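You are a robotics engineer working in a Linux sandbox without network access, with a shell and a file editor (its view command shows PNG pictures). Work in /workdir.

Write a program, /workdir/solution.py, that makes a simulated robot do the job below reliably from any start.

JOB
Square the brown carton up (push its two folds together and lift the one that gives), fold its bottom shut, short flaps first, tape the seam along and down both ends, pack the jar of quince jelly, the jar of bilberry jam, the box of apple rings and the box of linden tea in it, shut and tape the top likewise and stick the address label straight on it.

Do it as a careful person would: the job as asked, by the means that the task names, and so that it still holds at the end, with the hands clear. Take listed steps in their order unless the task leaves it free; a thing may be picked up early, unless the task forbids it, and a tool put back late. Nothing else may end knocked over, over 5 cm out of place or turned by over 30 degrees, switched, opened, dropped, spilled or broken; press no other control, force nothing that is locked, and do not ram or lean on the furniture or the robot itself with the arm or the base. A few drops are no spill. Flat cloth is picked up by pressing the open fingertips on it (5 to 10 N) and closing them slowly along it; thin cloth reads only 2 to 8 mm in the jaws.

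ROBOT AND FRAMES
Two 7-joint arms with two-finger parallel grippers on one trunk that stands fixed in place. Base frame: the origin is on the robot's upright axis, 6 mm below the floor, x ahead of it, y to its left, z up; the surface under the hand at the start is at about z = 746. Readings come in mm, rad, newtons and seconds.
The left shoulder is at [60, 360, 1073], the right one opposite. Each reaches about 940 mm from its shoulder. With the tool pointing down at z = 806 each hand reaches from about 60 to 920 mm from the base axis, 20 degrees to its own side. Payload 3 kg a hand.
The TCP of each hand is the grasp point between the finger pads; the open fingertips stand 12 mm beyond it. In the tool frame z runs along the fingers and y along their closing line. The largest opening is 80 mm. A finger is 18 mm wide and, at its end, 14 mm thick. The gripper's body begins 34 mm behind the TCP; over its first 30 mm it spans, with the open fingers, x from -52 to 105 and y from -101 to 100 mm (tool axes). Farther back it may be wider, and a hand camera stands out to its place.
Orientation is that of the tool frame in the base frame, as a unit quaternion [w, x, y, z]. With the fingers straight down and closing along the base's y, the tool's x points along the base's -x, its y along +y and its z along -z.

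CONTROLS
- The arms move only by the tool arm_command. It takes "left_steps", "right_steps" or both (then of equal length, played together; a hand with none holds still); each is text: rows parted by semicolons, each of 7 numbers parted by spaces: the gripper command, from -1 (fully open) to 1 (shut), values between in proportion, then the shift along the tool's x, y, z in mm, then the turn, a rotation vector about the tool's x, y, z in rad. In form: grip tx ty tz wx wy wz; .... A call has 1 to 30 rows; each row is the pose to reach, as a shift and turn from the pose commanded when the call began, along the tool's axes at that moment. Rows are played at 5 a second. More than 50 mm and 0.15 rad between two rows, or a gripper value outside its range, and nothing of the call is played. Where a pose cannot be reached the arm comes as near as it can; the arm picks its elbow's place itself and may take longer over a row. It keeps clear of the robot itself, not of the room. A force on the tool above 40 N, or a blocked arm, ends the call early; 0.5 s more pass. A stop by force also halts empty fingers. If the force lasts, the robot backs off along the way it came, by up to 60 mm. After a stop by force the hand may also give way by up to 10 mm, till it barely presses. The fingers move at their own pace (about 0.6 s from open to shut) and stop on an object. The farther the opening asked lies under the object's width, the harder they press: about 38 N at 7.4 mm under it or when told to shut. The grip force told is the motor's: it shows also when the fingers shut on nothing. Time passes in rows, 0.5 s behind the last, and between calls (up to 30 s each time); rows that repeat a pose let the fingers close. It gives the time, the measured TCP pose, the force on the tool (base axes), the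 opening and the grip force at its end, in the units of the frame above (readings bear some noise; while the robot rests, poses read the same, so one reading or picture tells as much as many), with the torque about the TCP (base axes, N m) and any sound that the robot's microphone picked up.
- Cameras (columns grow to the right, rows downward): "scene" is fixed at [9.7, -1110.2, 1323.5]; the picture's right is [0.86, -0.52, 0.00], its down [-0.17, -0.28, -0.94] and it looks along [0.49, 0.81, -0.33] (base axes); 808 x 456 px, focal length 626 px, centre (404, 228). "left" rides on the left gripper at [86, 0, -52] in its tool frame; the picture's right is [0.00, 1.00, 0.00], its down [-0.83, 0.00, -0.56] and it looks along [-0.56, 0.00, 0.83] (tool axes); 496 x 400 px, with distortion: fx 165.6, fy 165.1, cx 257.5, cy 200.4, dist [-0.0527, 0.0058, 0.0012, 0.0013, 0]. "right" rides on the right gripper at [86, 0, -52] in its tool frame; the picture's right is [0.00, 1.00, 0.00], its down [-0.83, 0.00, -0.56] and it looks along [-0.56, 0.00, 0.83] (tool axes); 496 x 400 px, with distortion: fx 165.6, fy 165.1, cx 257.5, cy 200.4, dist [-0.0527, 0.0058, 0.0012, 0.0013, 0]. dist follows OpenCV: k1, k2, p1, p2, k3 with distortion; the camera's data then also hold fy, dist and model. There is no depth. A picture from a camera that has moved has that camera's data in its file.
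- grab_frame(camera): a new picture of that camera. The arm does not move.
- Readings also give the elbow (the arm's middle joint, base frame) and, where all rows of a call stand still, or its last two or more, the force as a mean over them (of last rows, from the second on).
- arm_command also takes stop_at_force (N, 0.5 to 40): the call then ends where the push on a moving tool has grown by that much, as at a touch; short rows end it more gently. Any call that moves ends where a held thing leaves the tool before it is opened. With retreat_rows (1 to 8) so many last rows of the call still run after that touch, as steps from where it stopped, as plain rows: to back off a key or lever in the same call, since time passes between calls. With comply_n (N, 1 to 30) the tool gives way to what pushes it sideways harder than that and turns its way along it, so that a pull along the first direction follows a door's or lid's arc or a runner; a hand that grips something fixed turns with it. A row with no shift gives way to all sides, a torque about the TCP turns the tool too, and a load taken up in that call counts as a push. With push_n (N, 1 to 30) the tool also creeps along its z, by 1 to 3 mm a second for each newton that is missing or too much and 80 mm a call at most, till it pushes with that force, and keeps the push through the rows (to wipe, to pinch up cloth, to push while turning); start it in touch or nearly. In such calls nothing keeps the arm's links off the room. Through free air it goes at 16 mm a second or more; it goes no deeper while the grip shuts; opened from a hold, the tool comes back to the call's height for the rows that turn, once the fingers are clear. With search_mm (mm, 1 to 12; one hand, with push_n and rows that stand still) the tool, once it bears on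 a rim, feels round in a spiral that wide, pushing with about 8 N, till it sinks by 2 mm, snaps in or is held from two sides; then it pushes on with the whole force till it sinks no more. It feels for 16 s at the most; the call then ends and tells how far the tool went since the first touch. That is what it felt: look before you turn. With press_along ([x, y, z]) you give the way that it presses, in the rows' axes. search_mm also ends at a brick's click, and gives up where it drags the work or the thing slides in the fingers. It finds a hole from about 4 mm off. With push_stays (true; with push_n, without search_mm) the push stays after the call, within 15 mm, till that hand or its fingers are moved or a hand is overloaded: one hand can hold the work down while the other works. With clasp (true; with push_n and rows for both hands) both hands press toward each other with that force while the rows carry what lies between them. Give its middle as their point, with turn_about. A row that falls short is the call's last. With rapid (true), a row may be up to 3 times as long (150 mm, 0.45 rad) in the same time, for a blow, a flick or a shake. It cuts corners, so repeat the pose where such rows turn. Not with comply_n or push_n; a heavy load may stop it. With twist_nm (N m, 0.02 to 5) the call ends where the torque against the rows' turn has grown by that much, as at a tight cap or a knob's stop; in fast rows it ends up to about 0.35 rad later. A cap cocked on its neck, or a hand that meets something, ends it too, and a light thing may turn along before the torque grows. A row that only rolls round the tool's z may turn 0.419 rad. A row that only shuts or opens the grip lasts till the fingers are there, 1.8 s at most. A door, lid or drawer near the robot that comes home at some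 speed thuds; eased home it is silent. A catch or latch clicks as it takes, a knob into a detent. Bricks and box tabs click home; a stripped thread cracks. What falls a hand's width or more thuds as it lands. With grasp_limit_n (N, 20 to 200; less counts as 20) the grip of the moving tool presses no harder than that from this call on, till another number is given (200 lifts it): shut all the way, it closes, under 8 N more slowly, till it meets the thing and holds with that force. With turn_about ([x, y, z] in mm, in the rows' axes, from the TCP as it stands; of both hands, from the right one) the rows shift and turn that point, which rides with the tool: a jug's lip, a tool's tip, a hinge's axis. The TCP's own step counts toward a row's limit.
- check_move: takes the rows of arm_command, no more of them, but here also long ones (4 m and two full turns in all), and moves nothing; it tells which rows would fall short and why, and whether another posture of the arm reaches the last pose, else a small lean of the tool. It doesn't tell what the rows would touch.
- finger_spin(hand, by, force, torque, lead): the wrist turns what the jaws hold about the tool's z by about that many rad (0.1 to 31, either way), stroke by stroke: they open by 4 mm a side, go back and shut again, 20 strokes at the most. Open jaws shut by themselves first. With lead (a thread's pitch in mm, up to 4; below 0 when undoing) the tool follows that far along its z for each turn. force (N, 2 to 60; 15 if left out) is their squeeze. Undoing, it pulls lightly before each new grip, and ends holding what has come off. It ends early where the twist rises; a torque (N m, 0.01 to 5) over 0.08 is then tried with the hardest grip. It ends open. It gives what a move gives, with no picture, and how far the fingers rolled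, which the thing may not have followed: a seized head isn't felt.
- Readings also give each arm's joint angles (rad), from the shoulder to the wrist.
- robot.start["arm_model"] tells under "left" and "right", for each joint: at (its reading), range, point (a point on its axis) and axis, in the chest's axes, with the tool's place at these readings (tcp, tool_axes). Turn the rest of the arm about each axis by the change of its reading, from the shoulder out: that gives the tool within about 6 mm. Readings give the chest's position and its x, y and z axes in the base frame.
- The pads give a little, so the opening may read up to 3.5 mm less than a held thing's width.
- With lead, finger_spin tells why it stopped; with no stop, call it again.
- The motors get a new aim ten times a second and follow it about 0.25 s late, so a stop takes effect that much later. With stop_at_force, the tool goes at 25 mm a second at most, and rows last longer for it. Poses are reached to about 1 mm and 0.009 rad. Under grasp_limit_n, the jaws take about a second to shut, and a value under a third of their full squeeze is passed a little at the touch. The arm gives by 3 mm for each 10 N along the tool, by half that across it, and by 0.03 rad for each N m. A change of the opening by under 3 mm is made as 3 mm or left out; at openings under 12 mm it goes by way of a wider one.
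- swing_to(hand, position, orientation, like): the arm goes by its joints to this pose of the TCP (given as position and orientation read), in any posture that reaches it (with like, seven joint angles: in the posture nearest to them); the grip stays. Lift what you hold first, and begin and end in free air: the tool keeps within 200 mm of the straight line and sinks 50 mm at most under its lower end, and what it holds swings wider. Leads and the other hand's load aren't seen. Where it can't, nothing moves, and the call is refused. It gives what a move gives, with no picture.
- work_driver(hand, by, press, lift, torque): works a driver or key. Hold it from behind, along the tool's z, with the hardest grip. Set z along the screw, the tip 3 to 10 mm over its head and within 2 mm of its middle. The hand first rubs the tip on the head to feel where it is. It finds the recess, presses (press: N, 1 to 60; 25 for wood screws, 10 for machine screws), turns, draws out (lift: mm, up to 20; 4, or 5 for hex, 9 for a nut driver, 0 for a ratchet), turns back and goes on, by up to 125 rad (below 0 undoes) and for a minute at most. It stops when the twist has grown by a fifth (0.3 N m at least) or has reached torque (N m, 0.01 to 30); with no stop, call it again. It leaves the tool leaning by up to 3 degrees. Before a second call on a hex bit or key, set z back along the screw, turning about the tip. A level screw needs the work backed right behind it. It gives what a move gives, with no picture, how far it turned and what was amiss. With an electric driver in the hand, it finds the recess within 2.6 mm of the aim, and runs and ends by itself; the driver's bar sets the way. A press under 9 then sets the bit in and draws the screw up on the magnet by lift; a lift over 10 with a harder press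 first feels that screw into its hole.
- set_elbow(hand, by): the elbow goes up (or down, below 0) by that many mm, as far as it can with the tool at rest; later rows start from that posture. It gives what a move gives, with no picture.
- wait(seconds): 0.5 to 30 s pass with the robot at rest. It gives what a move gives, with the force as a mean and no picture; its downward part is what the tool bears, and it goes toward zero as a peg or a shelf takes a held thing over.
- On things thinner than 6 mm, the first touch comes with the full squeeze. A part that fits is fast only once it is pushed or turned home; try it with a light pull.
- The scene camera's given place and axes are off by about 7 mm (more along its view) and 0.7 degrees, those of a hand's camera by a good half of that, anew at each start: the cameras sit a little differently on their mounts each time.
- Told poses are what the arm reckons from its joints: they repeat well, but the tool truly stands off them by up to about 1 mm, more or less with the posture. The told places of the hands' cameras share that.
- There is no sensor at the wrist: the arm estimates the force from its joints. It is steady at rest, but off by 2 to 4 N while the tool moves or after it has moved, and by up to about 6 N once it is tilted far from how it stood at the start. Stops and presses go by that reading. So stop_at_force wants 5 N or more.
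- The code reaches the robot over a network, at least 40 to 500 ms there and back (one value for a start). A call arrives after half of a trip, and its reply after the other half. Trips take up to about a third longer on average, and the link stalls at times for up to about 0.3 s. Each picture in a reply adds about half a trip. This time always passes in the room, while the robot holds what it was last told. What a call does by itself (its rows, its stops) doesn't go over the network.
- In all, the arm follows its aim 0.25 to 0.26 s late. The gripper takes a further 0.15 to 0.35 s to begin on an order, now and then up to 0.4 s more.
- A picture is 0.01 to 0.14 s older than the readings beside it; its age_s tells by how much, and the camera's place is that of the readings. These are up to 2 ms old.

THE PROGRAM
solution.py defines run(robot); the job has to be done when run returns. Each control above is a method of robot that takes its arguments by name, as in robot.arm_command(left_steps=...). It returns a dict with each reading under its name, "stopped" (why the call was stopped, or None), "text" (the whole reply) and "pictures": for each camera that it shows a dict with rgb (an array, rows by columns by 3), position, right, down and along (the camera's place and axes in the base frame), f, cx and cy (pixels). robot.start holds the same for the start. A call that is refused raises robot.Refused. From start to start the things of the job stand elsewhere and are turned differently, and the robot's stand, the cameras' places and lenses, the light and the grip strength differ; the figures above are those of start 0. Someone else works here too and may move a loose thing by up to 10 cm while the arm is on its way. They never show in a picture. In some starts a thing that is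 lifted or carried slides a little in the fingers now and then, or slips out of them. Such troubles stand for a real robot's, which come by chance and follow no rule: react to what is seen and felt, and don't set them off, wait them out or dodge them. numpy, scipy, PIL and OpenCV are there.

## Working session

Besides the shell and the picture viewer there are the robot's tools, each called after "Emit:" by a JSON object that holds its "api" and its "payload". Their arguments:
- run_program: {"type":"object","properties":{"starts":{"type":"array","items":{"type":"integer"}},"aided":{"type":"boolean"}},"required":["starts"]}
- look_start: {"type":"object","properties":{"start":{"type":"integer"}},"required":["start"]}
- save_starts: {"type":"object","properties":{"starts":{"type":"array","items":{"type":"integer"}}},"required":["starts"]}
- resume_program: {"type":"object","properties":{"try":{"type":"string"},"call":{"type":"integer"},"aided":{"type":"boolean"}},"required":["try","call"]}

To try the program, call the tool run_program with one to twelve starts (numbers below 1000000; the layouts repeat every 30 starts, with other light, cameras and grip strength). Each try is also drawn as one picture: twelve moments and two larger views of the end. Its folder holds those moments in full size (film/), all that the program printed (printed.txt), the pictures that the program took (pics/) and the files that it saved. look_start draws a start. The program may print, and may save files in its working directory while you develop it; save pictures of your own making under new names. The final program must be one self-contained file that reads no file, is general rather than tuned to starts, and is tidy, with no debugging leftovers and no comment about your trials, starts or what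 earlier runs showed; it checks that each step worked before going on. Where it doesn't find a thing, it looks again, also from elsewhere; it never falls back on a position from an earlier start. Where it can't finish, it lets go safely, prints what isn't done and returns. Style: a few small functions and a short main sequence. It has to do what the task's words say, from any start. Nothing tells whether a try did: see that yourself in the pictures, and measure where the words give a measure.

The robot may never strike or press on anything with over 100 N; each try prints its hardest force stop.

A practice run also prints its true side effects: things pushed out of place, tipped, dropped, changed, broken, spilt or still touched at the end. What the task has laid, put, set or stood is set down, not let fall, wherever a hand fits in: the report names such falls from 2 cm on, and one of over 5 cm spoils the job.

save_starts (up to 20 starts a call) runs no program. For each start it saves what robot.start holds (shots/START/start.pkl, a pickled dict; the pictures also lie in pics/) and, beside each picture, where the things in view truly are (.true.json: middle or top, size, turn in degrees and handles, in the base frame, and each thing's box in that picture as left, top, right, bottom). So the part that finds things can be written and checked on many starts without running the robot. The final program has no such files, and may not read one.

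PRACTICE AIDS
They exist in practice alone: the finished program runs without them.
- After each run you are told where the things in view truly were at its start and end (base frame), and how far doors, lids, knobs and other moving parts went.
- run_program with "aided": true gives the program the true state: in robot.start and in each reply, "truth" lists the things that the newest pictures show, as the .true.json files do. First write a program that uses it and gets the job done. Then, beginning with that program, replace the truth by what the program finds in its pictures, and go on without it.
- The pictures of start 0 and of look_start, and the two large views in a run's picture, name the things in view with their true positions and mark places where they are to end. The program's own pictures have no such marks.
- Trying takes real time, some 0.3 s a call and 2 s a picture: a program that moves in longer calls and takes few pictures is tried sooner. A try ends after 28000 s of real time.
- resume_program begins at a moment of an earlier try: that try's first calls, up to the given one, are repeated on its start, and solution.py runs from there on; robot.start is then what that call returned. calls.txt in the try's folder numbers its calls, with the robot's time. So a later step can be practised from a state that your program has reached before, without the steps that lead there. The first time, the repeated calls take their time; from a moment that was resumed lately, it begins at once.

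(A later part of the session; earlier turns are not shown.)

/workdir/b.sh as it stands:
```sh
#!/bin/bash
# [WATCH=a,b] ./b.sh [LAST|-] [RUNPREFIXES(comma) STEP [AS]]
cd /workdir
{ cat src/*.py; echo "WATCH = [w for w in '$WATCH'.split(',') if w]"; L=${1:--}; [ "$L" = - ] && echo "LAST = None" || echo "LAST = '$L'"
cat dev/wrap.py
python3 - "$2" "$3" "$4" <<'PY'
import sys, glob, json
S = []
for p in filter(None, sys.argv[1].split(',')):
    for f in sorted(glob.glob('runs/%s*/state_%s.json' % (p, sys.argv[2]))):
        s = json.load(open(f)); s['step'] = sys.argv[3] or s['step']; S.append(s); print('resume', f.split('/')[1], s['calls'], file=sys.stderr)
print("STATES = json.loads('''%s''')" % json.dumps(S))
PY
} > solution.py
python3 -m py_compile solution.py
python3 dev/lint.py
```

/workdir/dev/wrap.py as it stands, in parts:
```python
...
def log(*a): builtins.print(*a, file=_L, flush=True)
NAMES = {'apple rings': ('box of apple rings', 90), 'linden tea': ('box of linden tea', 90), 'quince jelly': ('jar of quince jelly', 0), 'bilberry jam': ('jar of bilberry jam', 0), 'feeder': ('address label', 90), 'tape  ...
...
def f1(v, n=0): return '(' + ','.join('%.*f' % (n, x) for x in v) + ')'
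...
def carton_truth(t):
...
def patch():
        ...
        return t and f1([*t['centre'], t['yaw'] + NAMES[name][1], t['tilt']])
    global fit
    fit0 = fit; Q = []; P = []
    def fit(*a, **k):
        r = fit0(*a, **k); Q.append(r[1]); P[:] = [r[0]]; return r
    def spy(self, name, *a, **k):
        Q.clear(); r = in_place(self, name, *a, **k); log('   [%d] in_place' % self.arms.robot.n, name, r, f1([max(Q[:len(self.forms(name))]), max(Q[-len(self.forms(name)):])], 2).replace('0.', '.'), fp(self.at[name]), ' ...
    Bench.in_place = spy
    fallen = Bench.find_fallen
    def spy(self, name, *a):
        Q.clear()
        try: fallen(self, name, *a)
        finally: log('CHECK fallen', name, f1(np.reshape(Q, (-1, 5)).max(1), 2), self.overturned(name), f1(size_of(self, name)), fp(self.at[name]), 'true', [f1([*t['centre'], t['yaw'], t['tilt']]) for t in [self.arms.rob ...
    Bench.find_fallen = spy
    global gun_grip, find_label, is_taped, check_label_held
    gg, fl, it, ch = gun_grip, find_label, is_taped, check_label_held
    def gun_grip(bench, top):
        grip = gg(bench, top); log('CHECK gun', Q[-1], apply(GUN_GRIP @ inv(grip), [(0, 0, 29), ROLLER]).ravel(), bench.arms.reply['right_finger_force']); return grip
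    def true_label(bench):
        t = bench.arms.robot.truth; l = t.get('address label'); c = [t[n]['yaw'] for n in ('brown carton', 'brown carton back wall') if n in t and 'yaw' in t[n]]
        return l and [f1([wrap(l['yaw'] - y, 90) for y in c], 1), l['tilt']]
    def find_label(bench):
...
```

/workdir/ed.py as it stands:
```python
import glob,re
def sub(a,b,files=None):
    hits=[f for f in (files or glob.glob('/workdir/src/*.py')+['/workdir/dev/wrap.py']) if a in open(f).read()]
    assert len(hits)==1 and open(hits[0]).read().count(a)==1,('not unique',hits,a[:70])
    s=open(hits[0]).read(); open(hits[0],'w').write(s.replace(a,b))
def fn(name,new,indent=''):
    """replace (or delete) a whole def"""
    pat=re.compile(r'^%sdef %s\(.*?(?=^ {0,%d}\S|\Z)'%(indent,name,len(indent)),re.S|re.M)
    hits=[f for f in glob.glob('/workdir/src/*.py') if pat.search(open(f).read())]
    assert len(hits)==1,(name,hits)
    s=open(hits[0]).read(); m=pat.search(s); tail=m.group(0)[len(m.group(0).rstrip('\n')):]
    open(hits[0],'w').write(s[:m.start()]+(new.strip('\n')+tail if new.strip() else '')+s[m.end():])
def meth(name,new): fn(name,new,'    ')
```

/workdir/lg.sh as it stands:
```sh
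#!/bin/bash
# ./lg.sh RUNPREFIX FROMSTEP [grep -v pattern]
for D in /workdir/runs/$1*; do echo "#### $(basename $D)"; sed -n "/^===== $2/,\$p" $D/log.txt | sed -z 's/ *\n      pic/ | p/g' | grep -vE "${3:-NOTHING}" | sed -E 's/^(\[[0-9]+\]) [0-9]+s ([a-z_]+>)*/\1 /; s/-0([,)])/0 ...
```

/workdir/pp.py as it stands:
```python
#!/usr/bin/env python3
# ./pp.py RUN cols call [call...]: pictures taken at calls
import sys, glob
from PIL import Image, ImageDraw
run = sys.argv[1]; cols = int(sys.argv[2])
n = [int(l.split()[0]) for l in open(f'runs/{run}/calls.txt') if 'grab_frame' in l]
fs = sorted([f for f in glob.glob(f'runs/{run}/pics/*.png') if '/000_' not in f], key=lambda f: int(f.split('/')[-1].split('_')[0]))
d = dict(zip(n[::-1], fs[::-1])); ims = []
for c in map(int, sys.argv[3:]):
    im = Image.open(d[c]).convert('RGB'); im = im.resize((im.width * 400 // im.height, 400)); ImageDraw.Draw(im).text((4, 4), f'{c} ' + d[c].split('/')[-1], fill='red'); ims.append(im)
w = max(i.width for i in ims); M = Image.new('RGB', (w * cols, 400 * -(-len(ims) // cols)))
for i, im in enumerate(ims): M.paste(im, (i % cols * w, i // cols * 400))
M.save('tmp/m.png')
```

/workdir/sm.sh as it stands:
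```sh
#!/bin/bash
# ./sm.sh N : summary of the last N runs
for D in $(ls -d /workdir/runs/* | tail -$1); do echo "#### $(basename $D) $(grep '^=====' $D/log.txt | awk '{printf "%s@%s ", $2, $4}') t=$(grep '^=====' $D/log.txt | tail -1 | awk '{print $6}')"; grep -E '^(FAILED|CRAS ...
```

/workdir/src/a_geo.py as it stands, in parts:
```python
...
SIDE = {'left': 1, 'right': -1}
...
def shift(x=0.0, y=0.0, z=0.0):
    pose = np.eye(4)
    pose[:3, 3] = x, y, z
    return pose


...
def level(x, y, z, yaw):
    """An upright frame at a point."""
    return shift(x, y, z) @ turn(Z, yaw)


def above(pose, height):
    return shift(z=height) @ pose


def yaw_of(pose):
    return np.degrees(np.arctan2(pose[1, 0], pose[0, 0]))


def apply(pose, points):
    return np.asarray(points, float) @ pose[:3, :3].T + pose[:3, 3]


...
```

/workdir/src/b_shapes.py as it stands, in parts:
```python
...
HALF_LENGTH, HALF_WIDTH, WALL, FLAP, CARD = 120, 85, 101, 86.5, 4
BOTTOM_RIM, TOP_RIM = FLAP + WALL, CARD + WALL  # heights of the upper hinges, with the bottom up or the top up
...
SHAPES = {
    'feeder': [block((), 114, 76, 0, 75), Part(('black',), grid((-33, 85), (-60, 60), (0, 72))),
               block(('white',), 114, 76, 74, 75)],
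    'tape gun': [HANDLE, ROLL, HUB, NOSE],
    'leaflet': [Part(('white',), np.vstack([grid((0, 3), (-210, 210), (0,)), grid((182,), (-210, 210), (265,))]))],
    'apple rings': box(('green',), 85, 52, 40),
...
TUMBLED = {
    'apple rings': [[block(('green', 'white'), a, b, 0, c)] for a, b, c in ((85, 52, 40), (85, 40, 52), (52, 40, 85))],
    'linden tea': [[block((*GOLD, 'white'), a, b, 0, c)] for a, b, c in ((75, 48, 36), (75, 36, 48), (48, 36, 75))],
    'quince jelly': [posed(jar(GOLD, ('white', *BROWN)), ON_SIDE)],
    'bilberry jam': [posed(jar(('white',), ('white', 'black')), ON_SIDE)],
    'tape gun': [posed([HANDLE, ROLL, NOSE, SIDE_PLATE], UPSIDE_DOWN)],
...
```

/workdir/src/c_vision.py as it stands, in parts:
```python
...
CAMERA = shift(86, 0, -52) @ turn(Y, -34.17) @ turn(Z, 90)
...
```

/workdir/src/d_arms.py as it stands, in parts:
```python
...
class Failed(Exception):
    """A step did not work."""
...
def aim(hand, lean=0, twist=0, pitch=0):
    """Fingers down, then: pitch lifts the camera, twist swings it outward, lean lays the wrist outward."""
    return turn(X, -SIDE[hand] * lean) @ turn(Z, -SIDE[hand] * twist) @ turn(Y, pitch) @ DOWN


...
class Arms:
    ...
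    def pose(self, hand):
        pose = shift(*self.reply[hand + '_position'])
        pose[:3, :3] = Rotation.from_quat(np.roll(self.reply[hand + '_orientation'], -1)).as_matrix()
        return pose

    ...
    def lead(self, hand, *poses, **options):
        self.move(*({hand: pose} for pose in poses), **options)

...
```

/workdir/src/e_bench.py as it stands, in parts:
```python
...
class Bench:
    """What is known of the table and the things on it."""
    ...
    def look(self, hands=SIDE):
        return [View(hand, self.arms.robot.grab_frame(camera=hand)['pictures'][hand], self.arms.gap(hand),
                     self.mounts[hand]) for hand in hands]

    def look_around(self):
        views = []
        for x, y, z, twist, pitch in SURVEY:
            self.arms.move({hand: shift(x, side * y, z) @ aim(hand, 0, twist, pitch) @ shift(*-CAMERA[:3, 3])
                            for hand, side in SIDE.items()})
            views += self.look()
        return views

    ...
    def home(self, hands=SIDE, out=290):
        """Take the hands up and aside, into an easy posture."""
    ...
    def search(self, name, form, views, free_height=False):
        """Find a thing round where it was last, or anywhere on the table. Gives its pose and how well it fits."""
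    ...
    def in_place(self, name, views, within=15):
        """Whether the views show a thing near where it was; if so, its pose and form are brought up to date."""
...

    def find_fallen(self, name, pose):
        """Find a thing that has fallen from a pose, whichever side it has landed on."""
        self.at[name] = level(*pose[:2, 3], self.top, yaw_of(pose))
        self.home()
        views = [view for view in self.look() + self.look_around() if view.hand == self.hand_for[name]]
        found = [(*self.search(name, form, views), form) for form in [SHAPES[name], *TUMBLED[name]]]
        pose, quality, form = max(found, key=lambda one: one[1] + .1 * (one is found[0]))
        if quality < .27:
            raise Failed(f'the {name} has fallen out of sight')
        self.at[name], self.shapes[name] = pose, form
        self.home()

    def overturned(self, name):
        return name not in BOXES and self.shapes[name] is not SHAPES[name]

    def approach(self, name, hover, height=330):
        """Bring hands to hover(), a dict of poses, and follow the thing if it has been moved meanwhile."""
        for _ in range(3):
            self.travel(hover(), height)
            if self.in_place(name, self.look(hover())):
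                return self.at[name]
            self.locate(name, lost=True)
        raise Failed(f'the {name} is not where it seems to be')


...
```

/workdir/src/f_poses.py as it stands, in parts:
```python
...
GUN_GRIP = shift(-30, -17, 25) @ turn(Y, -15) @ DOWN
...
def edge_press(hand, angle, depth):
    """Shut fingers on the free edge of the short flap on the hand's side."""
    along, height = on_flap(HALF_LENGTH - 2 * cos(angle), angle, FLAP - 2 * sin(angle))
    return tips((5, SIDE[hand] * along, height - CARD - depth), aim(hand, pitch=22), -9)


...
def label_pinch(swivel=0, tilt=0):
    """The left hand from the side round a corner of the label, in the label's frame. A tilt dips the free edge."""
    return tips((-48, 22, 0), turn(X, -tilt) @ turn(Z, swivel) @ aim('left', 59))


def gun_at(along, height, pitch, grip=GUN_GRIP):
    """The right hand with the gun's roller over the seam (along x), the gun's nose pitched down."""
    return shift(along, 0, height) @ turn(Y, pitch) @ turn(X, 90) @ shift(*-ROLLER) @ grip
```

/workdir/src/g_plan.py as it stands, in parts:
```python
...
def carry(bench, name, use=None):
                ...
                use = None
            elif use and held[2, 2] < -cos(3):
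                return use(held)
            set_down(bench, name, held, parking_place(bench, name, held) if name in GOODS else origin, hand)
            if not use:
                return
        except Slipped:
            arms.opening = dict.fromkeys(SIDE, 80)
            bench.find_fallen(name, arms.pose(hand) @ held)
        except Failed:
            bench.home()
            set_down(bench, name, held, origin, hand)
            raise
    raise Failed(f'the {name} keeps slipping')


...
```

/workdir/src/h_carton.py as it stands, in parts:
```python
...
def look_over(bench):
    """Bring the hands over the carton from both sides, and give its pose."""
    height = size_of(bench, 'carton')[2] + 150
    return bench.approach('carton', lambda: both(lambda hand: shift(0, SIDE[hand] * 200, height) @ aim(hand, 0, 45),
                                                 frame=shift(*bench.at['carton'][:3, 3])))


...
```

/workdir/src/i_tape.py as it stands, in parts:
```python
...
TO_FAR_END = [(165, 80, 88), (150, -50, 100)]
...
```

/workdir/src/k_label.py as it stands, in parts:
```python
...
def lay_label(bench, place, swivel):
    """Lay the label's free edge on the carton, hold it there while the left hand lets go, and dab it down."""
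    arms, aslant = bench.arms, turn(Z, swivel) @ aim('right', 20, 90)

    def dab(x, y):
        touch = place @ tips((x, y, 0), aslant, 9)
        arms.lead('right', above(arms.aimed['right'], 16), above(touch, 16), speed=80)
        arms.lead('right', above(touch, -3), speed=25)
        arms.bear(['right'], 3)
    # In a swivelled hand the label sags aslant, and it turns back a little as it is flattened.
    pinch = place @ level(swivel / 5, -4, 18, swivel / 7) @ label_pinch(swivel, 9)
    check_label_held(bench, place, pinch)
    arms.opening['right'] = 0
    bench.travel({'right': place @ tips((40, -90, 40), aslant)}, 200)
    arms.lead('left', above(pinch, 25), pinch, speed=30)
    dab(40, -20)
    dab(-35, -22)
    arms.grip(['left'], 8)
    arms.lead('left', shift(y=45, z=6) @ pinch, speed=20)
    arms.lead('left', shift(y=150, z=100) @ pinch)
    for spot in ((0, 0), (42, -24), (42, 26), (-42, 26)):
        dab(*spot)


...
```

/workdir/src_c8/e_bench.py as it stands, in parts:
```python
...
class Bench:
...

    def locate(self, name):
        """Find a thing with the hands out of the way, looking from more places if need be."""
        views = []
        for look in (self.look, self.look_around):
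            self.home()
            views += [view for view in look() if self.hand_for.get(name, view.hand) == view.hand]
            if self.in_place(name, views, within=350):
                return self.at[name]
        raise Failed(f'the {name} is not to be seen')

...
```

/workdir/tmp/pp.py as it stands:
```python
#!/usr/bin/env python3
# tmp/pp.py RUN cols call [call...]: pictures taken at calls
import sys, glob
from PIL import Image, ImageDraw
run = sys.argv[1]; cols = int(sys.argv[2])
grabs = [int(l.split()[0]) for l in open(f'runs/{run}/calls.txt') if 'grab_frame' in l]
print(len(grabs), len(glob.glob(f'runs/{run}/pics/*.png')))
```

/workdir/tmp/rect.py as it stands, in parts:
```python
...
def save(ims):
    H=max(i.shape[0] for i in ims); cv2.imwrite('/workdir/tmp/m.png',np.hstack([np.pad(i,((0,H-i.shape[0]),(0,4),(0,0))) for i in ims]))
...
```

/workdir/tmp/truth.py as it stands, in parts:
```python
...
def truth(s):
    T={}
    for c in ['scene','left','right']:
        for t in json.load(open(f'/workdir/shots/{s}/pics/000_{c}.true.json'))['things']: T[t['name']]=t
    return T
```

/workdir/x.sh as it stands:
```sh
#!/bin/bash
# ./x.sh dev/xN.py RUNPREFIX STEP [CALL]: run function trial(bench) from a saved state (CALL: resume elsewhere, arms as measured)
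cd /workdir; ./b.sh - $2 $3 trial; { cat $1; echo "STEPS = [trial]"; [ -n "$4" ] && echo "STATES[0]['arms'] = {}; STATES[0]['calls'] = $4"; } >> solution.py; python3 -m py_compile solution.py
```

```bash
cd /workdir && ./sm.sh 12 | sed -E 's/survey@0 make_room@[0-9]+ //'
```

```text
#### 091_start57 square_up@96 stand_up@134 fold_bottom@152 tape_bottom@190 turn_over@265 pack@304 fold_top@399 tape_top@451 stick_label@525 press_label@584  t=1206.3
RETRY press_label: the label is not on the carton
CHECK label failed 0.010752688172043012 ['(-43.0)', 1]
RETRY press_label: the label is not on the carton
CHECK label failed 0.010752688172043012 ['(-43.0)', 1]
RETRY press_label: the label is not on the carton
FAILED press_label gave up
#### 091_start59 square_up@123 stand_up@160 fold_bottom@178 tape_bottom@216 turn_over@326 pack@365 fold_top@460 tape_top@512  t=1014.8
RETRY tape_top: the tape gun is not to be seen
 [624] in_place tape gun False (.08,.16) (681.5,-396.4,3.5) true (708,-515,768,28,176)
 [629] in_place tape gun False (.10,.24) (681.5,-396.4,3.5) true None
 [650] in_place tape gun False (.20,.24) (681.5,-396.4,3.5) true None
RETRY tape_top: the tape gun is not to be seen
FAILED tape_top gave up
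#### 091_start74 square_up@58 stand_up@97 fold_bottom@115 tape_bottom@153 turn_over@230 pack@270 fold_top@365 tape_top@451 stick_label@527 press_label@586 end@612  t=1362.0
[392] press:1182 L(519,31,879) e(0,0,0) F(2,1,1) g0 ## stopped in row 18 (left hand): the force on the tool passed its limit at 46 N (the readings are from after the stop); the commanded pose is now the measured one
RETRY fold_top: stopped in row 18 (left hand): the force on the tool passed its limit at 46 N (the readings are from after the stop); the commanded pose is now the measured one
CHECK label 0.91 (-1.5,3.8,-1.5) true ['(-2.0)', 1]
CHECK label 0.99 (0.3,4.0,-1.6) true ['(-2.0)', 1]
#### 091_start77 square_up@77 stand_up@115 fold_bottom@133 tape_bottom@171 turn_over@246 pack@286 fold_top@381 tape_top@433 stick_label@509 press_label@569 end@596  t=1385.4
CHECK label 0.75 (-6.2,2.8,-0.7) true ['(0.0)', 0]
CHECK label 0.75 (-3.1,3.6,-1.6) true ['(0.0)', 0]
#### 091_start86 square_up@58 stand_up@96 fold_bottom@114 tape_bottom@152 turn_over@227 pack@266 fold_top@416 tape_top@468 stick_label@545 press_label@603 end@629  t=1423.1
[289] carry:1051 L(519,400,839) e(0,0,0) F(0,2,-0) g20 ## stopped in row 4 (left hand): the held thing left the tool; the commanded pose is now the measured one
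CHECK fallen linden tea (0.80,0.85,0.50,0.43) False (75,48,36) (518.9,399.4,88.7) true ['(520,400,767,179,0)']
CHECK label 0.73 (2.8,1.9,0.2) true ['(1.0)', 1]
CHECK label 0.74 (-4.1,1.9,0.3) true ['(1.0)', 1]
#### 091_start87 square_up@103 stand_up@140 fold_bottom@158 tape_bottom@196 turn_over@270 pack@309 fold_top@415 tape_top@467 stick_label@540 press_label@604  t=1280.4
RETRY press_label: the label is not on the carton
CHECK label failed 0.021052631578947368 ['(0.0)', 90]
RETRY press_label: the label is not on the carton
CHECK label failed 0.041237113402061855 ['(0.0)', 91]
RETRY press_label: the label is not on the carton
FAILED press_label gave up
#### 091_start88 square_up@77 stand_up@114 fold_bottom@132 tape_bottom@170 turn_over@244 pack@284 fold_top@390 tape_top@482 stick_label@558 press_label@621 end@648  t=1314.4
[403] press:1182 R(448,-35,885) e(0,0,0) F(-2,1,4) g0 ## stopped in row 18 (right hand): the force on the tool passed its limit at 51 N (the readings are from after the stop); the commanded pose is now the measured one
RETRY fold_top: stopped in row 18 (right hand): the force on the tool passed its limit at 51 N (the readings are from after the stop); the commanded pose is now the measured on
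[423] press:1182 R(448,-35,886) e(0,0,0) F(0,2,2) g10 ## stopped in row 17 (right hand): the force on the tool passed its limit at 47 N (the readings are from after the stop); the commanded pose is now the measured one
RETRY fold_top: stopped in row 17 (right hand): the force on the tool passed its limit at 47 N (the readings are from after the stop); the commanded pose is now the measured on
CHECK label 0.75 (2.2,1.5,-0.2) true ['(1.0)', 0]
CHECK label 0.70 (1.4,2.9,1.4) true ['(1.0)', 0]
#### 091_start89 square_up@58 stand_up@96 fold_bottom@114 tape_bottom@152 turn_over@226 pack@265 fold_top@360 tape_top@412 stick_label@522 press_label@582  t=1140.5
RETRY press_label: the label is not on the carton
CHECK label failed 0.022900763358778626 ['(-2.0)', 86]
RETRY press_label: the label is not on the carton
CHECK label failed 0.15555555555555556 ['(-31.0)', 180]
RETRY press_label: the label is not on the carton
FAILED press_label gave up
#### 091_start90 square_up@96 stand_up@134 fold_bottom@152 tape_bottom@190 turn_over@266 pack@305 fold_top@400 tape_top@452 stick_label@527 press_label@585 end@611  t=1240.8
CHECK label 0.72 (-4.6,3.3,-0.4) true ['(0.0)', 0]
CHECK label 0.75 (-5.5,3.0,-0.2) true ['(1.0)', 0]
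#### 091_start91 square_up@129 stand_up@168 fold_bottom@186 tape_bottom@224 turn_over@299 pack@338 fold_top@483 tape_top@535 stick_label@609 press_label@668 end@695  t=1409.4
CHECK fallen bilberry jam (0.28,0.47) True (62,52,52) (458.9,-306.5,114.8) true ['(459,-306,765,21,86)']
[376] carry:1051 R(600,-419,836) e(0,0,0) F(-0,0,-1) g45 ## stopped in row 4 (right hand): the held thing left the tool; the commanded pose is now the measured one
CHECK fallen apple rings (0.90,0.77,0.50,0.34) False (85,52,40) (599.0,-419.4,-16.7) true ['(599,-418,757,-106,0)']
[457] feel:500 R(600,-440,802) e(0,0,0) F(1,-0,0) g44 ## stopped in row 2 (right hand): the force on the tool changed by as much as was asked; the commanded pose now lies on the row's line, as far along as the tool got
CHECK label 0.76 (-2.5,1.8,0.8) true ['(1.0)', 0]
CHECK label 0.75 (-4.9,1.2,1.1) true ['(1.0)', 0]
#### 091_start92 square_up@109 stand_up@148 fold_bottom@166 tape_bottom@204 turn_over@280 pack@319 fold_top@447 tape_top@499 stick_label@573 press_label@631 end@657  t=1461.5
 [46] in_place bilberry jam False (.00,.90) (660.0,-277.5,-175.1) true (602,-334,776,-91,0)
 [53] in_place bilberry jam False (.00,.86) (660.0,-277.5,-175.1) true (602,-334,776,-91,0)
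[357] carry:1051 R(779,-419,854) e(0,0,0) F(-0,-1,-0) g39 ## stopped in row 5 (right hand): the held thing left the tool; the commanded pose is now the measured one
CHECK fallen apple rings (0.89,0.62,0.58,0.44) False (85,52,40) (779.9,-417.5,16.7) true ['(778,-417,765,-73,0)']
CHECK label 0.77 (2.9,2.2,-1.4) true ['(-1.0)', 0]
CHECK label 0.77 (0.3,1.1,-2.0) true ['(-1.0)', 0]
#### 091_start93 square_up@77 stand_up@130 fold_bottom@148 tape_bottom@186 turn_over@262 pack@301 fold_top@396 tape_top@448 stick_label@522 press_label@580 end@606  t=1216.1
CHECK label 0.77 (-4.9,1.1,-0.7) true ['(0.0)', 0]
CHECK label 0.74 (-5.1,1.2,-0.7) true ['(0.0)', 0]
```

```bash
cd /workdir && python3 - <<'E'
from ed import *
sub("""    # In a swivelled hand the label sags aslant, and it turns back a little as it is flattened.
    pinch = place @ level(swivel / 5, -4, 18, swivel / 7) @ label_pinch(swivel, 9)
""","""    pinch = place @ shift(0, -4, 18) @ label_pinch(swivel, 9)
""")
sub("    dab(-35, -22)\n","    dab(-35 + swivel / 2, -27)\n")
E
for s in 57 87 89 74 88; do echo $s $(grep -A9 'CHECK held' runs/091_start$s/log.txt | grep -oE 'creep:[0-9]+ R\([^)]*\)' | cut -d' ' -f2); done; W=180 ./lg.sh 091_start88 fold_top | head -9; W=180 ./lg.sh 091_start74 fold_top | sed -n '6,16p';  W=230 ./lg.sh 091_start59 tape_top | sed -n '/see tape gun/,$p' | grep -v '^ q' | grep -B4 -A7 -m1 '##'
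```

```text
57 R(597,26,865) R(522,24,872)
87 R(588,-4,860) R(588,-4,860) R(512,-6,868)
89 R(578,27,857) R(502,25,862)
74 R(552,28,852) R(477,27,853)
88 R(484,26,856) R(484,26,856) R(409,25,856)
#### 091_start88
===== fold_top call 390 t 778.2
 [395] see carton True (.58,.57) (443.7,-4.6,-0.4) true lb=90 w=88 c(442.0,-1.0,789.0) yaw-1
[396] travel:1161 L(444,195,1075) g59 R(444,-204,1076) g59 
 [398] see carton True (.68,.67) (444.5,-0.5,-0.6) true w=88 c(442.0,-1.0,789.0) yaw-1
[401] press:1182 R(444,-122,947) g0 
[402] press:1182 R(444,-122,936) g0 
[403] press:1182 R(448,-35,885) g0 ## stopped in row 18 (right hand): the force on the tool passed its limit at 51 N (the readings are from after the stop); the commanded pose is n
 q [[-0.271, -0.41, 0.049, 2.431, 0.023, 1.117, -0.234], [0.49, 0.314, 0.171, 2.133, 0.101, 1.012, 0.635]]
[376] press:1182 R(513,-121,942) g0 
[377] press:1182 R(513,-122,932) g0 
[378] press:1182 R(514,-34,844) g0 
[379] press:1182 R(513,-72,969) g0 
 [384] see carton True (.71,.71) (512.8,-4.9,-0.2) true rt=47 w=88 c(512.0,-1.0,784.0) yaw0
[385] travel:1161 L(513,195,1071) g59 R(513,-205,1071) g80 
 [387] see carton True (.60,.63) (514.1,-4.2,-0.1) true rt=47 w=88 c(512.0,-0.5,784.0) yaw0
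[390] press:1182 L(515,118,942) g0 
[391] press:1182 L(516,118,931) g0 
[392] press:1182 L(519,31,879) g0 ## stopped in row 18 (left hand): the force on the tool passed its limit at 46 N (the readings are from after the stop); the commanded pose is now
 q [[0.469, 0.478, 0.131, 1.885, 0.063, 1.107, 0.583], [-0.161, -0.407, -0.051, 2.442, -0.023, 1.105, -0.199]]
CHECK gun 0.46875 [ -3.2 -0. 29.4 139.2 -51.5 31.5] 29.2
[551] <lambda>>lay_tape:1294 L(476,83,941) g80 
[552] <lambda>>lay_tape:1295 L(476,83,887) g80 
[553] <lambda>>lay_tape:1296 L(477,82,861) e(1,-1,4) F(2,0,13) g79 
[554] <lambda>>lay_tape>run_gun:1291 R(760,117,994) e(0,0,0) F(-2,0,-6) g22 ## heard: rip, thud | stopped in row 6 (right hand): the force on the tool passed its limit at 50 N (the readings are from after the stop); the commanded 
[555] travel:1070 L(470,292,1068) e(0,2,-3) F(-1,-1,2) g80 R(471,-290,1072) g22 ## heard: snap
[558] travel:994 R(657,-415,982) g0 ## heard: thud | stopped in row 10 (right hand): the held thing left the tool; the commanded pose is now the measured one
RETRY tape_top: stopped in row 10 (right hand): the held thing left the tool; the commanded pose is now the measured one
[559] grip:512 L(470,290,1070) g80 
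[560] let_go:514 L(469,290,1140) g80 
[561] grip:512 R(656,-415,982) g22 
[562] let_go:514 R(638,-416,1050) g22 
```

```bash
cd /workdir && for D in runs/091* runs/086*; do echo -n "$(basename $D | cut -c10-):"; grep -E 'crease>press' $D/log.txt | awk '{print}' | grep -oE '[LR]\([^)]*\) e\([^)]*\) F\([^)]*\)' | awk 'NR%4==3{split($2,a,","); split($3,b,","); printf " %s/%s", a[3], b[3]}' | tr -d ')'; echo -n "; "; done; echo; grep -h '^top' runs/091_start{74,88,59}/log.txt | cut -c1-22;  W=200 ./lg.sh 091_start59 survey | sed '/===== tape_top/,$d' | grep -E '##|RETRY|False|^squaring|CHECK' | grep -v 'heard: [a-z, ]*$'; W=200 ./lg.sh 091_start59 tape_top | grep 'see carton' | head -5
```

```text
57: 1/3 1/3 2/5; 59: 6/11 1/3 4/12; 74: 4/9 1/4 0/1 0/0 0/0; 77: 1/5 1/4 2/4; 86: 5/11 1/3 2/6; 87: 5/9 2/1 4/10; 88: 4/12 0/4 0/2 -0/-0; 89: 1/6 1/4 4/9; 90: 1/2 1/2 5/11; 91: 5/10 1/2 4/9; 92: 5/9 1/3 2/3; 93: 5/10 1/4 2/3; 46: 2/0 2/1 5/10; 57: 1/3 1/4 2/5; 59: 5/11; 63: 5/10 1/4 2/4; 74: 5/11 1/3 0/4 2/7; 77: 4/10 1/4 1/4 2/5; 78: 5/10 1/3 2/4; 80: 5/9 1/2 4/11; 81: 5/10 1/3 2/7; 83: 1/5 1/3 2/3; 85: 5/8 1/3 3/5; 86: 4/9 1/2 2/6; 
top 731.6 [731.0] feed
top 736.4 [736.0] feed
top 740.2 [741.0] feed
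#### 091_start59
[49] carry:1051 L(527,307,871) g41 ## stopped in row 7 (left hand): the held thing left the tool; the commanded pose is now the measured one
CHECK fallen linden tea (0.76,0.68,0.51,0.38) False (75,48,36) (521.9,303.6,42.9) true ['(523,304,759,133,0)']
 [79] see linden tea False (.00,.19) (524.1,306.0,42.8) true (611,298,759,224,0)
 [86] see linden tea False (.00,.72) (524.1,306.0,42.8) true (623,297,759,224,0)
[116] feel:500 L(661,360,786) g46 ## stopped in row 1 (left hand): the force on the tool changed by as much as was asked; the commanded pose now lies on the row's line, as far along as the tool got
squaring(540.0,55.0,0.0) room 40 folding(540.0,0.0,0.0) room 36 taping(542.7,90.1,97.0) room 100
[251] carry:1051 R(651,-415,828) g0 ## stopped in row 4 (right hand): the held thing left the tool; the commanded pose is now the measured one
CHECK fallen tape gun (0.79,0.36) False (306,125,51) (679.0,-395.4,2.7) true ['(681,-396,770,3,0)']
CHECK gun 0.48125 [ -1.2 0. 29.9 141.3 -51.5 31.3] 29.2
CHECK tape 1.0 1.0 1.0
 [517] see carton True (.61,.59) (548.2,-5.1,-1.2) true rb=90 lt=88 rt=89 ft=32 bt=36 w=88 c(547.0,-5.5,793.5) yaw-1
 [521] see carton True (.43,.44) (547.6,-4.8,-1.1) true lt=88 rt=89 ft=32 bt=36 w=88 c(547.0,-5.5,793.5) yaw-1
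 [533] see carton True (.60,.59) (545.2,91.9,96.3) true lb=90 S fb=90 ft=52 bt=52 w=88 c(544.5,90.5,793.0) yaw-84
 [536] see carton True (.48,.51) (545.6,90.8,96.3) true S B ft=52 bt=52 w=88 c(544.5,90.5,793.5) yaw-84
 [570] see carton True (.60,.60) (536.2,89.8,95.1) true S fb=90 ft=52 bt=52 w=88 c(535.5,88.0,793.0) yaw-85
```

```bash
cd /workdir && grep -B1 'CHECK gun' runs/091_start59/log.txt | cut -c1-110; c=$(grep -B1 'CHECK gun' runs/091_start59/log.txt | grep -oE '^\[[0-9]+' | tr -d '[' | awk '{printf "%d ", $1+1}'); ./pp.py 091_start59 3 $c 569; python3 - <<'E'
from PIL import Image
M=Image.open('/workdir/tmp/m.png'); O=Image.new('RGB',(1350,450))
for i,b in enumerate([(170,110,350,290),(666,110,846,290),(992+0,60,992+260,320)]): O.paste(M.crop(b).resize((450,450),Image.LANCZOS),(450*i,0))
O.save('/workdir/tmp/m.png')
E
```

```text
[287] 535s lay_tape>gun_grip:1277 R(732,116,1185) e(0,0,-0) F(-3,-0,-4) g22 
CHECK gun 0.48125 [ -1.2   0.   29.9 141.3 -51.5  31.3] 29.2
--
[549] 1089s lay_tape>gun_grip:1277 R(737,116,1102) e(-0,-0,-0) F(-2,1,-4) g22 
CHECK gun 0.46875 [ -3.2  -0.   29.4 139.2 -51.5  31.5] 29.2
```

View /workdir/tmp/m.png

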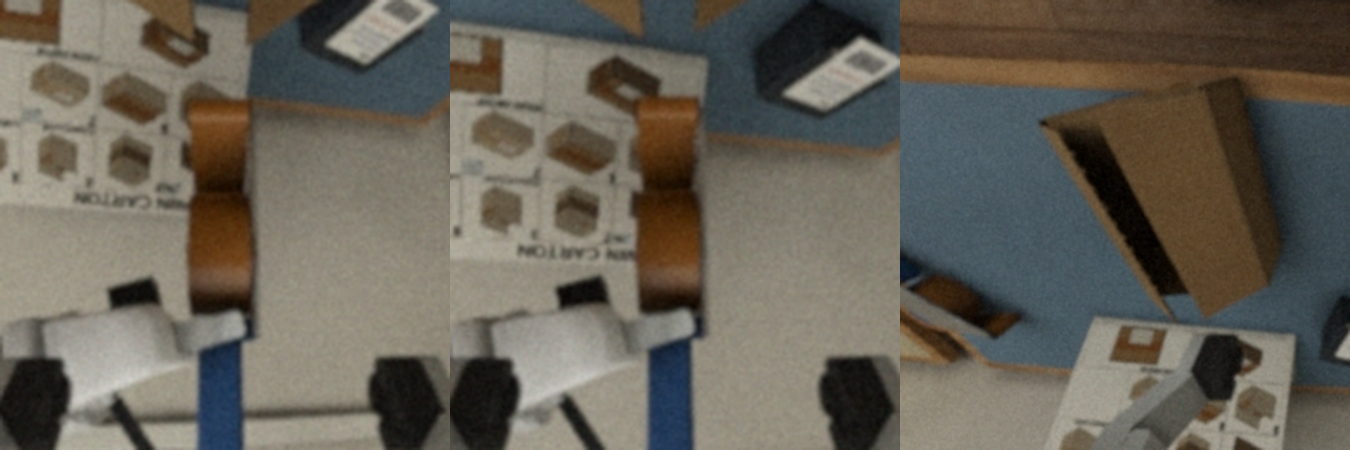

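```bash
cd /workdir && cat > dev/x25.py <<'E'
def trial(bench):
    arms = bench.arms
    arms.opening['right'] = 0
    top = level(545.6, 90.8, bench.top + TOP_RIM + CARD, 6.3)
    grip = shift(3.2, 0, -.4) @ GUN_GRIP
    def show():
        arms.robot.fresh = {}
        for c in ('scene', 'right', 'left'): arms.robot.grab_frame(camera=c)
        t = arms.robot.fresh.get('blue tape gun')
        log('   p', arms.robot.n, carton_truth(arms.robot.fresh), t and (apply(inv(arms.pose('right')), t['centre']), t['yaw'], t['tilt'], t['foot_top_z']))
    show()
    try:
        for t in (.3, .6, .8, 1):
            place = np.array(TO_FAR_END[0]) * (1 - t) + np.array(TO_FAR_END[1]) * t
            arms.lead('right', top @ gun_at(*place, grip), speed=40); show()
    except Failed: show()
E
./x.sh dev/x25.py 091_start59 tape_top 553
```

```text
resume 091_start59 512
```

Emit:
{"api": "resume_program", "payload": {"try": "091_start59", "call": 553, "aided": true}}

```text
start 59: the program ran to its end; ended at 1100 s after 10 calls; force stops 0; side effects: parcel back top is still touched; parcel front top is still touched; picture: runs/092_start59/film.png
truly, at the start (base frame, mm): jar of quince jelly middle [781.0, 180.0, 772.0], turned -47.0 degrees; brown carton inside top [504.0, 88.0, 829.0], turned -100.0 degrees; jar of bilberry jam middle [763.0, -151.0, 772.0], turned 106.0 degrees; box of apple rings middle [460.0, -288.0, 761.0], turned -100.0 degrees; box of linden tea middle [525.0, 306.0, 759.0], turned 132.0 degrees; address label middle [806.0, 325.0, 816.0], turned -112.0 degrees; brown carton left bottom flap middle [465.0, 131.0, 750.0], turned to 0.0 degrees (shut 90.0, open 0.0); brown carton left wall middle [554.0, 115.0, 750.0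], turned to 2.0 degrees (shut 90.0, open 0.0); brown carton front bottom flap middle [455.0, 97.0, 743.0], turned to 0.0 degrees (shut 90.0, open 0.0); brown carton back top flap middle [609.0, -104.0, 752.0], turned to 0.0 degrees (shut 90.0, open 0.0); brown carton right top flap middle [599.0, -138.0, 746.0], turned to -0.0 degrees (shut 90.0, open 0.0); brown carton back wall middle [517.0, -87.0, 752.0], turned to 178.0 degrees (shut 90.0, open 0.0); brown carton right wall middle [511.0, -122.0, 746.0], turned to 2.0 degrees (shut 90.0, open 0.0); brown carton left top flap middle [642.0, 99.0, 750.0], turned to 0.0 degrees (shut 90.0, open 0.0); brown carton back bottom flap middle [425.0, -70.0, 752.0], turned to 0.0 degrees (shut 90.0, open 0.0); brown carton right bottom flap middle [422.0, -105.0, 746.0], turned to -0.0 degrees (shut 90.0, open 0.0)
truly, at the end (base frame, mm): brown carton middle [531.0, 176.0, 793.0], turned 6.0 degrees; box of apple rings middle [462.0, 109.0, 768.0], turned 6.0 degrees; box of linden tea middle [614.0, 122.0, 766.0], turned -174.0 degrees; address label middle [806.0, 325.0, 816.0], turned -112.0 degrees; brown carton left top flap middle [465.0, 83.0, 840.0], turned to 89.6 degrees (shut 90.0, open 0.0); brown carton front top flap middle [535.0, 133.0, 849.0], turned to 83.7 degrees (shut 90.0, open 0.0); brown carton back top flap middle [551.0, 47.0, 849.0], turned to 82.9 degrees (shut 90.0, open 0.0); brown carton left wall middle [422.0, 77.0, 793.0], turned to 87.7 degrees (shut 90.0, open 0.0); brown carton back wall middle [556.0, 4.0, 793.0], turned to 92.3 degrees (shut 90.0, open 0.0); brown carton front bottom flap middle [535.0, 133.0, 743.0], turned to 90.0 degrees (shut 90.0, open 0.0); brown carton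 right top flap middle [622.0, 97.0, 840.0], turned to 89.6 degrees (shut 90.0, open 0.0); brown carton right wall middle [664.0, 103.0, 793.0], turned to 87.7 degrees (shut 90.0, open 0.0); blue tape gun middle [908.0, 202.0, 790.0], turned -149.0 degrees; label feeder middle [830.0, 315.0, 778.0], turned -112.0 degrees; leaflet middle [965.0, -44.0, 874.0], turned -102.0 degrees
truly, parts that move: brown carton left bottom flap turns from 90 (shut) to 0 (open) degrees: 0 at the start, 0 to 90 on the way, 89.7 at the end; brown carton left wall turns from 90 (shut) to 0 (open) degrees: 2 at the start, 2 to 95 on the way, 87.7 at the end; brown carton front bottom flap turns from 90 (shut) to 0 (open) degrees: 0 at the start, -2.2 to 90.3 on the way, 90 at the end; brown carton back top flap turns from 90 (shut) to 0 (open) degrees: 0 at the start, -0.2 to 90.3 on the way, 82.9 at the end; brown carton right top flap turns from 90 (shut) to 0 (open) degrees: -0 at the start, -0 to 92.6 on the way, 89.6 at the end; brown carton back wall turns from 90 (shut) to 0 (open) degrees: 178 at the start, 85 to 178 on the way, 92.3 at the end; brown carton right wall turns from 90 (shut) to 0 (open) degrees: 2 at the start, 2 to 95 on the way, 87.7 at the end; brown carton left top flap turns from 90 (shut) to 0 (open) degrees: 0 at the start, 0 to 90.6 on the way, 89.6 at the end
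```

```bash
cd /workdir; W=220 ./lg.sh 092 trial
```

```text
#### 092_start59
===== trial call 553 t 1095.0
 p 556 lb=90 S B ft=86 bt=86 w=88 c(544.5,90.5,793.0) yaw-84 (array([-28.6, 17.8, 3.4]), 1.0, 90, [919.0, 1230.0])
[557] trial:1695 R(744,117,1059) g0 ## heard: thud | stopped in row 7 (right hand): the held thing left the tool; the commanded pose is now the measured one
 q [[0.098, 0.253, 0.468, 2.398, -0.223, 0.524, 0.857], [0.325, 0.885, 0.164, 1.089, 1.314, 1.141, 1.279]]
 p 560 S fb=90 ft=84 bt=83 w=88 c(543.5,90.0,793.0) yaw-84 (array([-237.9, 179. , 132.6]), -149.0, 90, [677.0, 904.0])
===== end call 560 t 1098.4
END S fb=90 ft=84 bt=83 w=88 c(543.5,90.0,793.0) yaw-84
```

```bash
cd /workdir && python3 - <<'E'
from ed import *
meth('locate','''
    def locate(self, name):
        """Find a thing with the hands out of the way."""
        self.home()
        if not self.in_place(name, self.look([self.hand_for[name]] if name in self.hand_for else SIDE), within=60):
            self.find_lost(name)
        return self.at[name]
''')
meth('find_fallen','''
    def find_lost(self, name):
        """Look from many places for a thing that has been moved or has fallen, whichever side it lies on."""
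        self.home()
        views = [view for view in self.look() + self.look_around() if view.hand == self.hand_for.get(name, view.hand)]
        self.home()
        if name in TUMBLED:
            found = [(*self.search(name, form, views), form) for form in [SHAPES[name], *TUMBLED[name]]]
            pose, quality, form = max(found, key=lambda one: one[1] + .13 * (one is found[0]))
            if quality > .27:
                self.at[name], self.shapes[name] = pose, form
                return
        if not self.in_place(name, views, within=350):
            raise Failed(f'the {name} is not to be seen')
''')
sub("self.locate(name, lost=True)","self.find_lost(name)")
sub("""            bench.find_fallen(name, arms.pose(hand) @ held)
""","""            bench.at[name] = level(*arms.pose(hand)[:2, 3], bench.top, yaw_of(arms.pose(hand) @ held))
            bench.find_lost(name)
""")
sub("fallen = Bench.find_fallen","fallen = Bench.find_lost")
sub("Bench.find_fallen = spy","Bench.find_lost = spy")
sub("f1(np.reshape(Q, (-1, 5)).max(1), 2), self.overturned(name),","f1(np.reshape(Q[:len(Q) // 5 * 5], (-1, 5)).max(1), 2),")
sub("[self.arms.robot.truth.get(NAMES[name][0])] if t])","[self.arms.robot.truth.get(NAMES.get(name, 'x')[0])] if t])")
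E
cat > dev/x26.py <<'E'
def trial(bench):
    arms = bench.arms
    bench.locate('carton')
    rim = above(look_over(bench), BOTTOM_RIM)
    arms.opening['right'] = 0
    bench.home(['left'], 450)
    def show(cams=('scene',)):
        arms.robot.fresh = {}
        for c in cams: arms.robot.grab_frame(camera=c)
        t = arms.robot.fresh
        log('      pic', arms.robot.n, [t[n]['now'] for n in ('brown carton front bottom flap', 'brown carton back bottom flap') if n in t], carton_truth(t))
    arms.lead('right', *(rim @ edge_press('right', *p) for p in ((0, -50), (0, -8))))
    arms.lead('right', rim @ edge_press('right', 0, 3), speed=20)
    arms.lead('right', *(rim @ edge_press('right', a, 3 - min(a, 40) / 30) for a in range(10, 91, 10)), speed=40)
    arms.lead('left', rim @ shift(0, 190, 130) @ aim('left', 56, 90) @ shift(*-CAMERA[:3, 3]) @ shift(z=-60))
    show(('scene', 'left'))
    for dx in (-6, 4, 8):
        arms.lead('right', above(arms.aimed['right'], 35), rim @ shift(dx, -3, 35) @ edge_press('right', 90, 0), speed=60)
        for z in (12, 0):
            with suppress(Failed): arms.lead('right', rim @ shift(dx, -3, z) @ edge_press('right', 90, 0), speed=10)
        show(('scene', 'left'))
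E
./x.sh dev/x26.py 091_start88 fold_bottom
```

```text
resume 091_start88 132
```

Emit:
{"api": "resume_program", "payload": {"try": "091_start88", "call": 132, "aided": true}}

```text
start 88: the program ran to its end; ended at 296 s after 34 calls; force stops 0; side effects: parcel right bottom is still touched; parcel left bottom is still touched; picture: runs/093_start88/film.png
truly, at the start (base frame, mm): jar of quince jelly middle [324.0, 390.0, 767.0], turned -41.0 degrees; brown carton inside top [481.0, 112.0, 825.0], turned -120.0 degrees; jar of bilberry jam middle [474.0, -291.0, 767.0], turned -93.0 degrees; box of apple rings middle [351.0, -273.0, 756.0], turned -68.0 degrees; box of linden tea middle [340.0, 213.0, 754.0], turned -103.0 degrees; address label middle [580.0, 324.0, 812.0], turned -101.0 degrees; leaflet middle [785.0, -63.0, 869.0], turned -105.0 degrees; label feeder middle [605.0, 319.0, 774.0], turned -101.0 degrees; brown carton back top flap middle [515.0, -104.0, 748.0], turned to 0.0 degrees (shut 90.0, open 0.0); brown carton front top flap middle [601.0, 42.0, 738.0], turned to 0.0 degrees (shut 90.0, open 0.0); brown carton left top flap middle [615.0, 74.0, 745.0], turned to 0.0 degrees (shut 90.0, open 0.0); brown carton left bottom flap middle [460.0, 165.0, 745.0], turned to 0.0 degrees (shut 90.0, open 0.0); brown carton back wall middle [434.0, -57.0, 748.0], turned to 178.0 degrees (shut 90.0, open 0.0); brown carton left wall middle [538.0, 120.0, 745.0], turned to 2.0 degrees (shut 90.0, open 0.0); brown carton front bottom flap middle [439.0, 137.0, 738.0], turned to 0.0 degrees (shut 90.0, open 0.0)
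truly, at the end (base frame, mm): brown carton middle [356.0, 9.0, 873.0], turned -92.0 degrees; jar of quince jelly middle [324.0, 390.0, 767.0], turned -41.0 degrees; brown carton inside top [443.0, 7.0, 917.0], turned -92.0 degrees; jar of bilberry jam middle [641.0, -339.0, 767.0], turned -93.0 degrees; box of apple rings middle [679.0, -480.0, 756.0], turned -68.0 degrees; box of linden tea middle [778.0, 380.0, 754.0], turned -103.0 degrees; address label middle [580.0, 324.0, 812.0], turned -101.0 degrees; brown carton right bottom flap middle [442.0, -75.0, 922.0], turned to 86.6 degrees (shut 90.0, open 0.0); brown carton back bottom flap middle [531.0, -2.0, 967.0], turned to -1.5 degrees (shut 90.0, open 0.0); brown carton right wall middle [440.0, -118.0, 873.0], turned to 87.7 degrees (shut 90.0, open 0.0); brown carton front bottom flap middle [355.0, 9.0, 967.0], turned to -1.4 degrees (shut 90.0, open 0.0); brown carton back wall middle [530.0, -2.0, 873.0], turned to 92.3 degrees (shut 90.0, open 0.0); brown carton left bottom flap middle [444.0, 90.0, 944.0], turned to 55.6 degrees (shut 90.0, open 0.0); brown carton left wall middle [446.0, 126.0, 873.0], turned to 87.7 degrees (shut 90.0, open 0.0); brown carton back top flap middle [529.0, -2.0, 779.0], turned to 1.4 degrees (shut 90.0, open 0.0); brown carton front top flap middle [356.0, 9.0, 779.0], turned to -0.4 degrees (shut 90.0, open 0.0)
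truly, parts that move: brown carton back top flap turns from 90 (shut) to 0 (open) degrees: 0 at the start, 0 to 2.6 on the way, 1.4 at the end; brown carton front top flap turns from 90 (shut) to 0 (open) degrees: 0 at the start, -0.4 to 1.6 on the way, -0.4 at the end; brown carton left top flap turns from 90 (shut) to 0 (open) degrees: 0 at the start, 0 to 0 on the way, 0 at the end; brown carton left bottom flap turns from 90 (shut) to 0 (open) degrees: 0 at the start, 0 to 83.9 on the way, 55.6 at the end; brown carton back wall turns from 90 (shut) to 0 (open) degrees: 178 at the start, 85.1 to 178 on the way, 92.3 at the end; brown carton left wall turns from 90 (shut) to 0 (open) degrees: 2 at the start, 2 to 94.9 on the way, 87.7 at the end; brown carton front bottom flap turns from 90 (shut) to 0 (open) degrees: 0 at the start, -2.2 to 0.1 on the way, -1.4 at the end; brown carton back bottom flap turns from 90 (shut) to 0 (open) degrees: 0 at the start, -3.7 to 0 on the way, -1.5 at the end
```

```bash
cd /workdir; W=200 ./lg.sh 093 trial '^   q'; ./show.py 093_start88 3 400 left:-5 left:-4 left:-2
```

```text
#### 093_start88
===== trial call 132 t 252.2
 [137] see carton True (.67,.67) (439.8,1.9,0.1) true lb=42 fb=-2 w=84 c(440.5,2.0,873.0) yaw0
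[138] travel:1161 L(439,202,1159) g80 R(440,-198,1159) g80 
 [140] see carton True (.75,.75) (439.3,2.3,0.2) true lb=42 fb=-2 w=84 c(440.5,2.0,873.0) yaw0
[143] trial:1692 R(441,-120,1029) g0 
[144] trial:1693 R(442,-120,1020) e(1,0,2) F(0,2,7) g0 
[145] trial:1694 R(442,-33,940) e(2,0,4) F(1,-3,11) g0 
[146] trial:1695 L(439,151,1129) g80 | p 148 [-1.4, -1.5] lb=49 rb=87 w=88 c(442.5,9.5,873.0) yaw-2
[149] trial:1698 R(434,-36,973) g0 
[150] trial:1700 R(435,-36,952) e(0,1,1) F(0,2,6) g0 
[151] trial:1700 R(435,-36,939) e(0,0,1) F(1,2,6) g0 | p 153 [-1.4, -1.5] lb=42 rb=88 w=88 c(440.0,4.5,873.0) yaw-3
[154] trial:1698 R(444,-36,973) g0 
[155] trial:1700 R(445,-35,952) e(1,1,2) F(0,1,6) g0 
[156] trial:1700 R(447,-36,945) e(3,0,7) F(-1,-2,18) g0 | p 158 [-1.4, -2.1] lb=44 rb=83 bb=-2 bt=3 w=88 c(441.0,0.5,873.0) yaw-4
[159] trial:1698 R(449,-37,973) g0 
[160] trial:1700 R(449,-35,954) e(1,1,4) F(0,2,10) g0 
[161] trial:1700 R(450,-36,941) e(1,0,2) F(0,-2,8) g0 | p 163 [-1.4, -1.5] lb=55 rb=87 w=88 c(443.0,3.5,873.0) yaw-2
===== end call 163 t 295.1
END lb=56 rb=87 w=88 c(443.0,3.5,873.0) yaw-2
```

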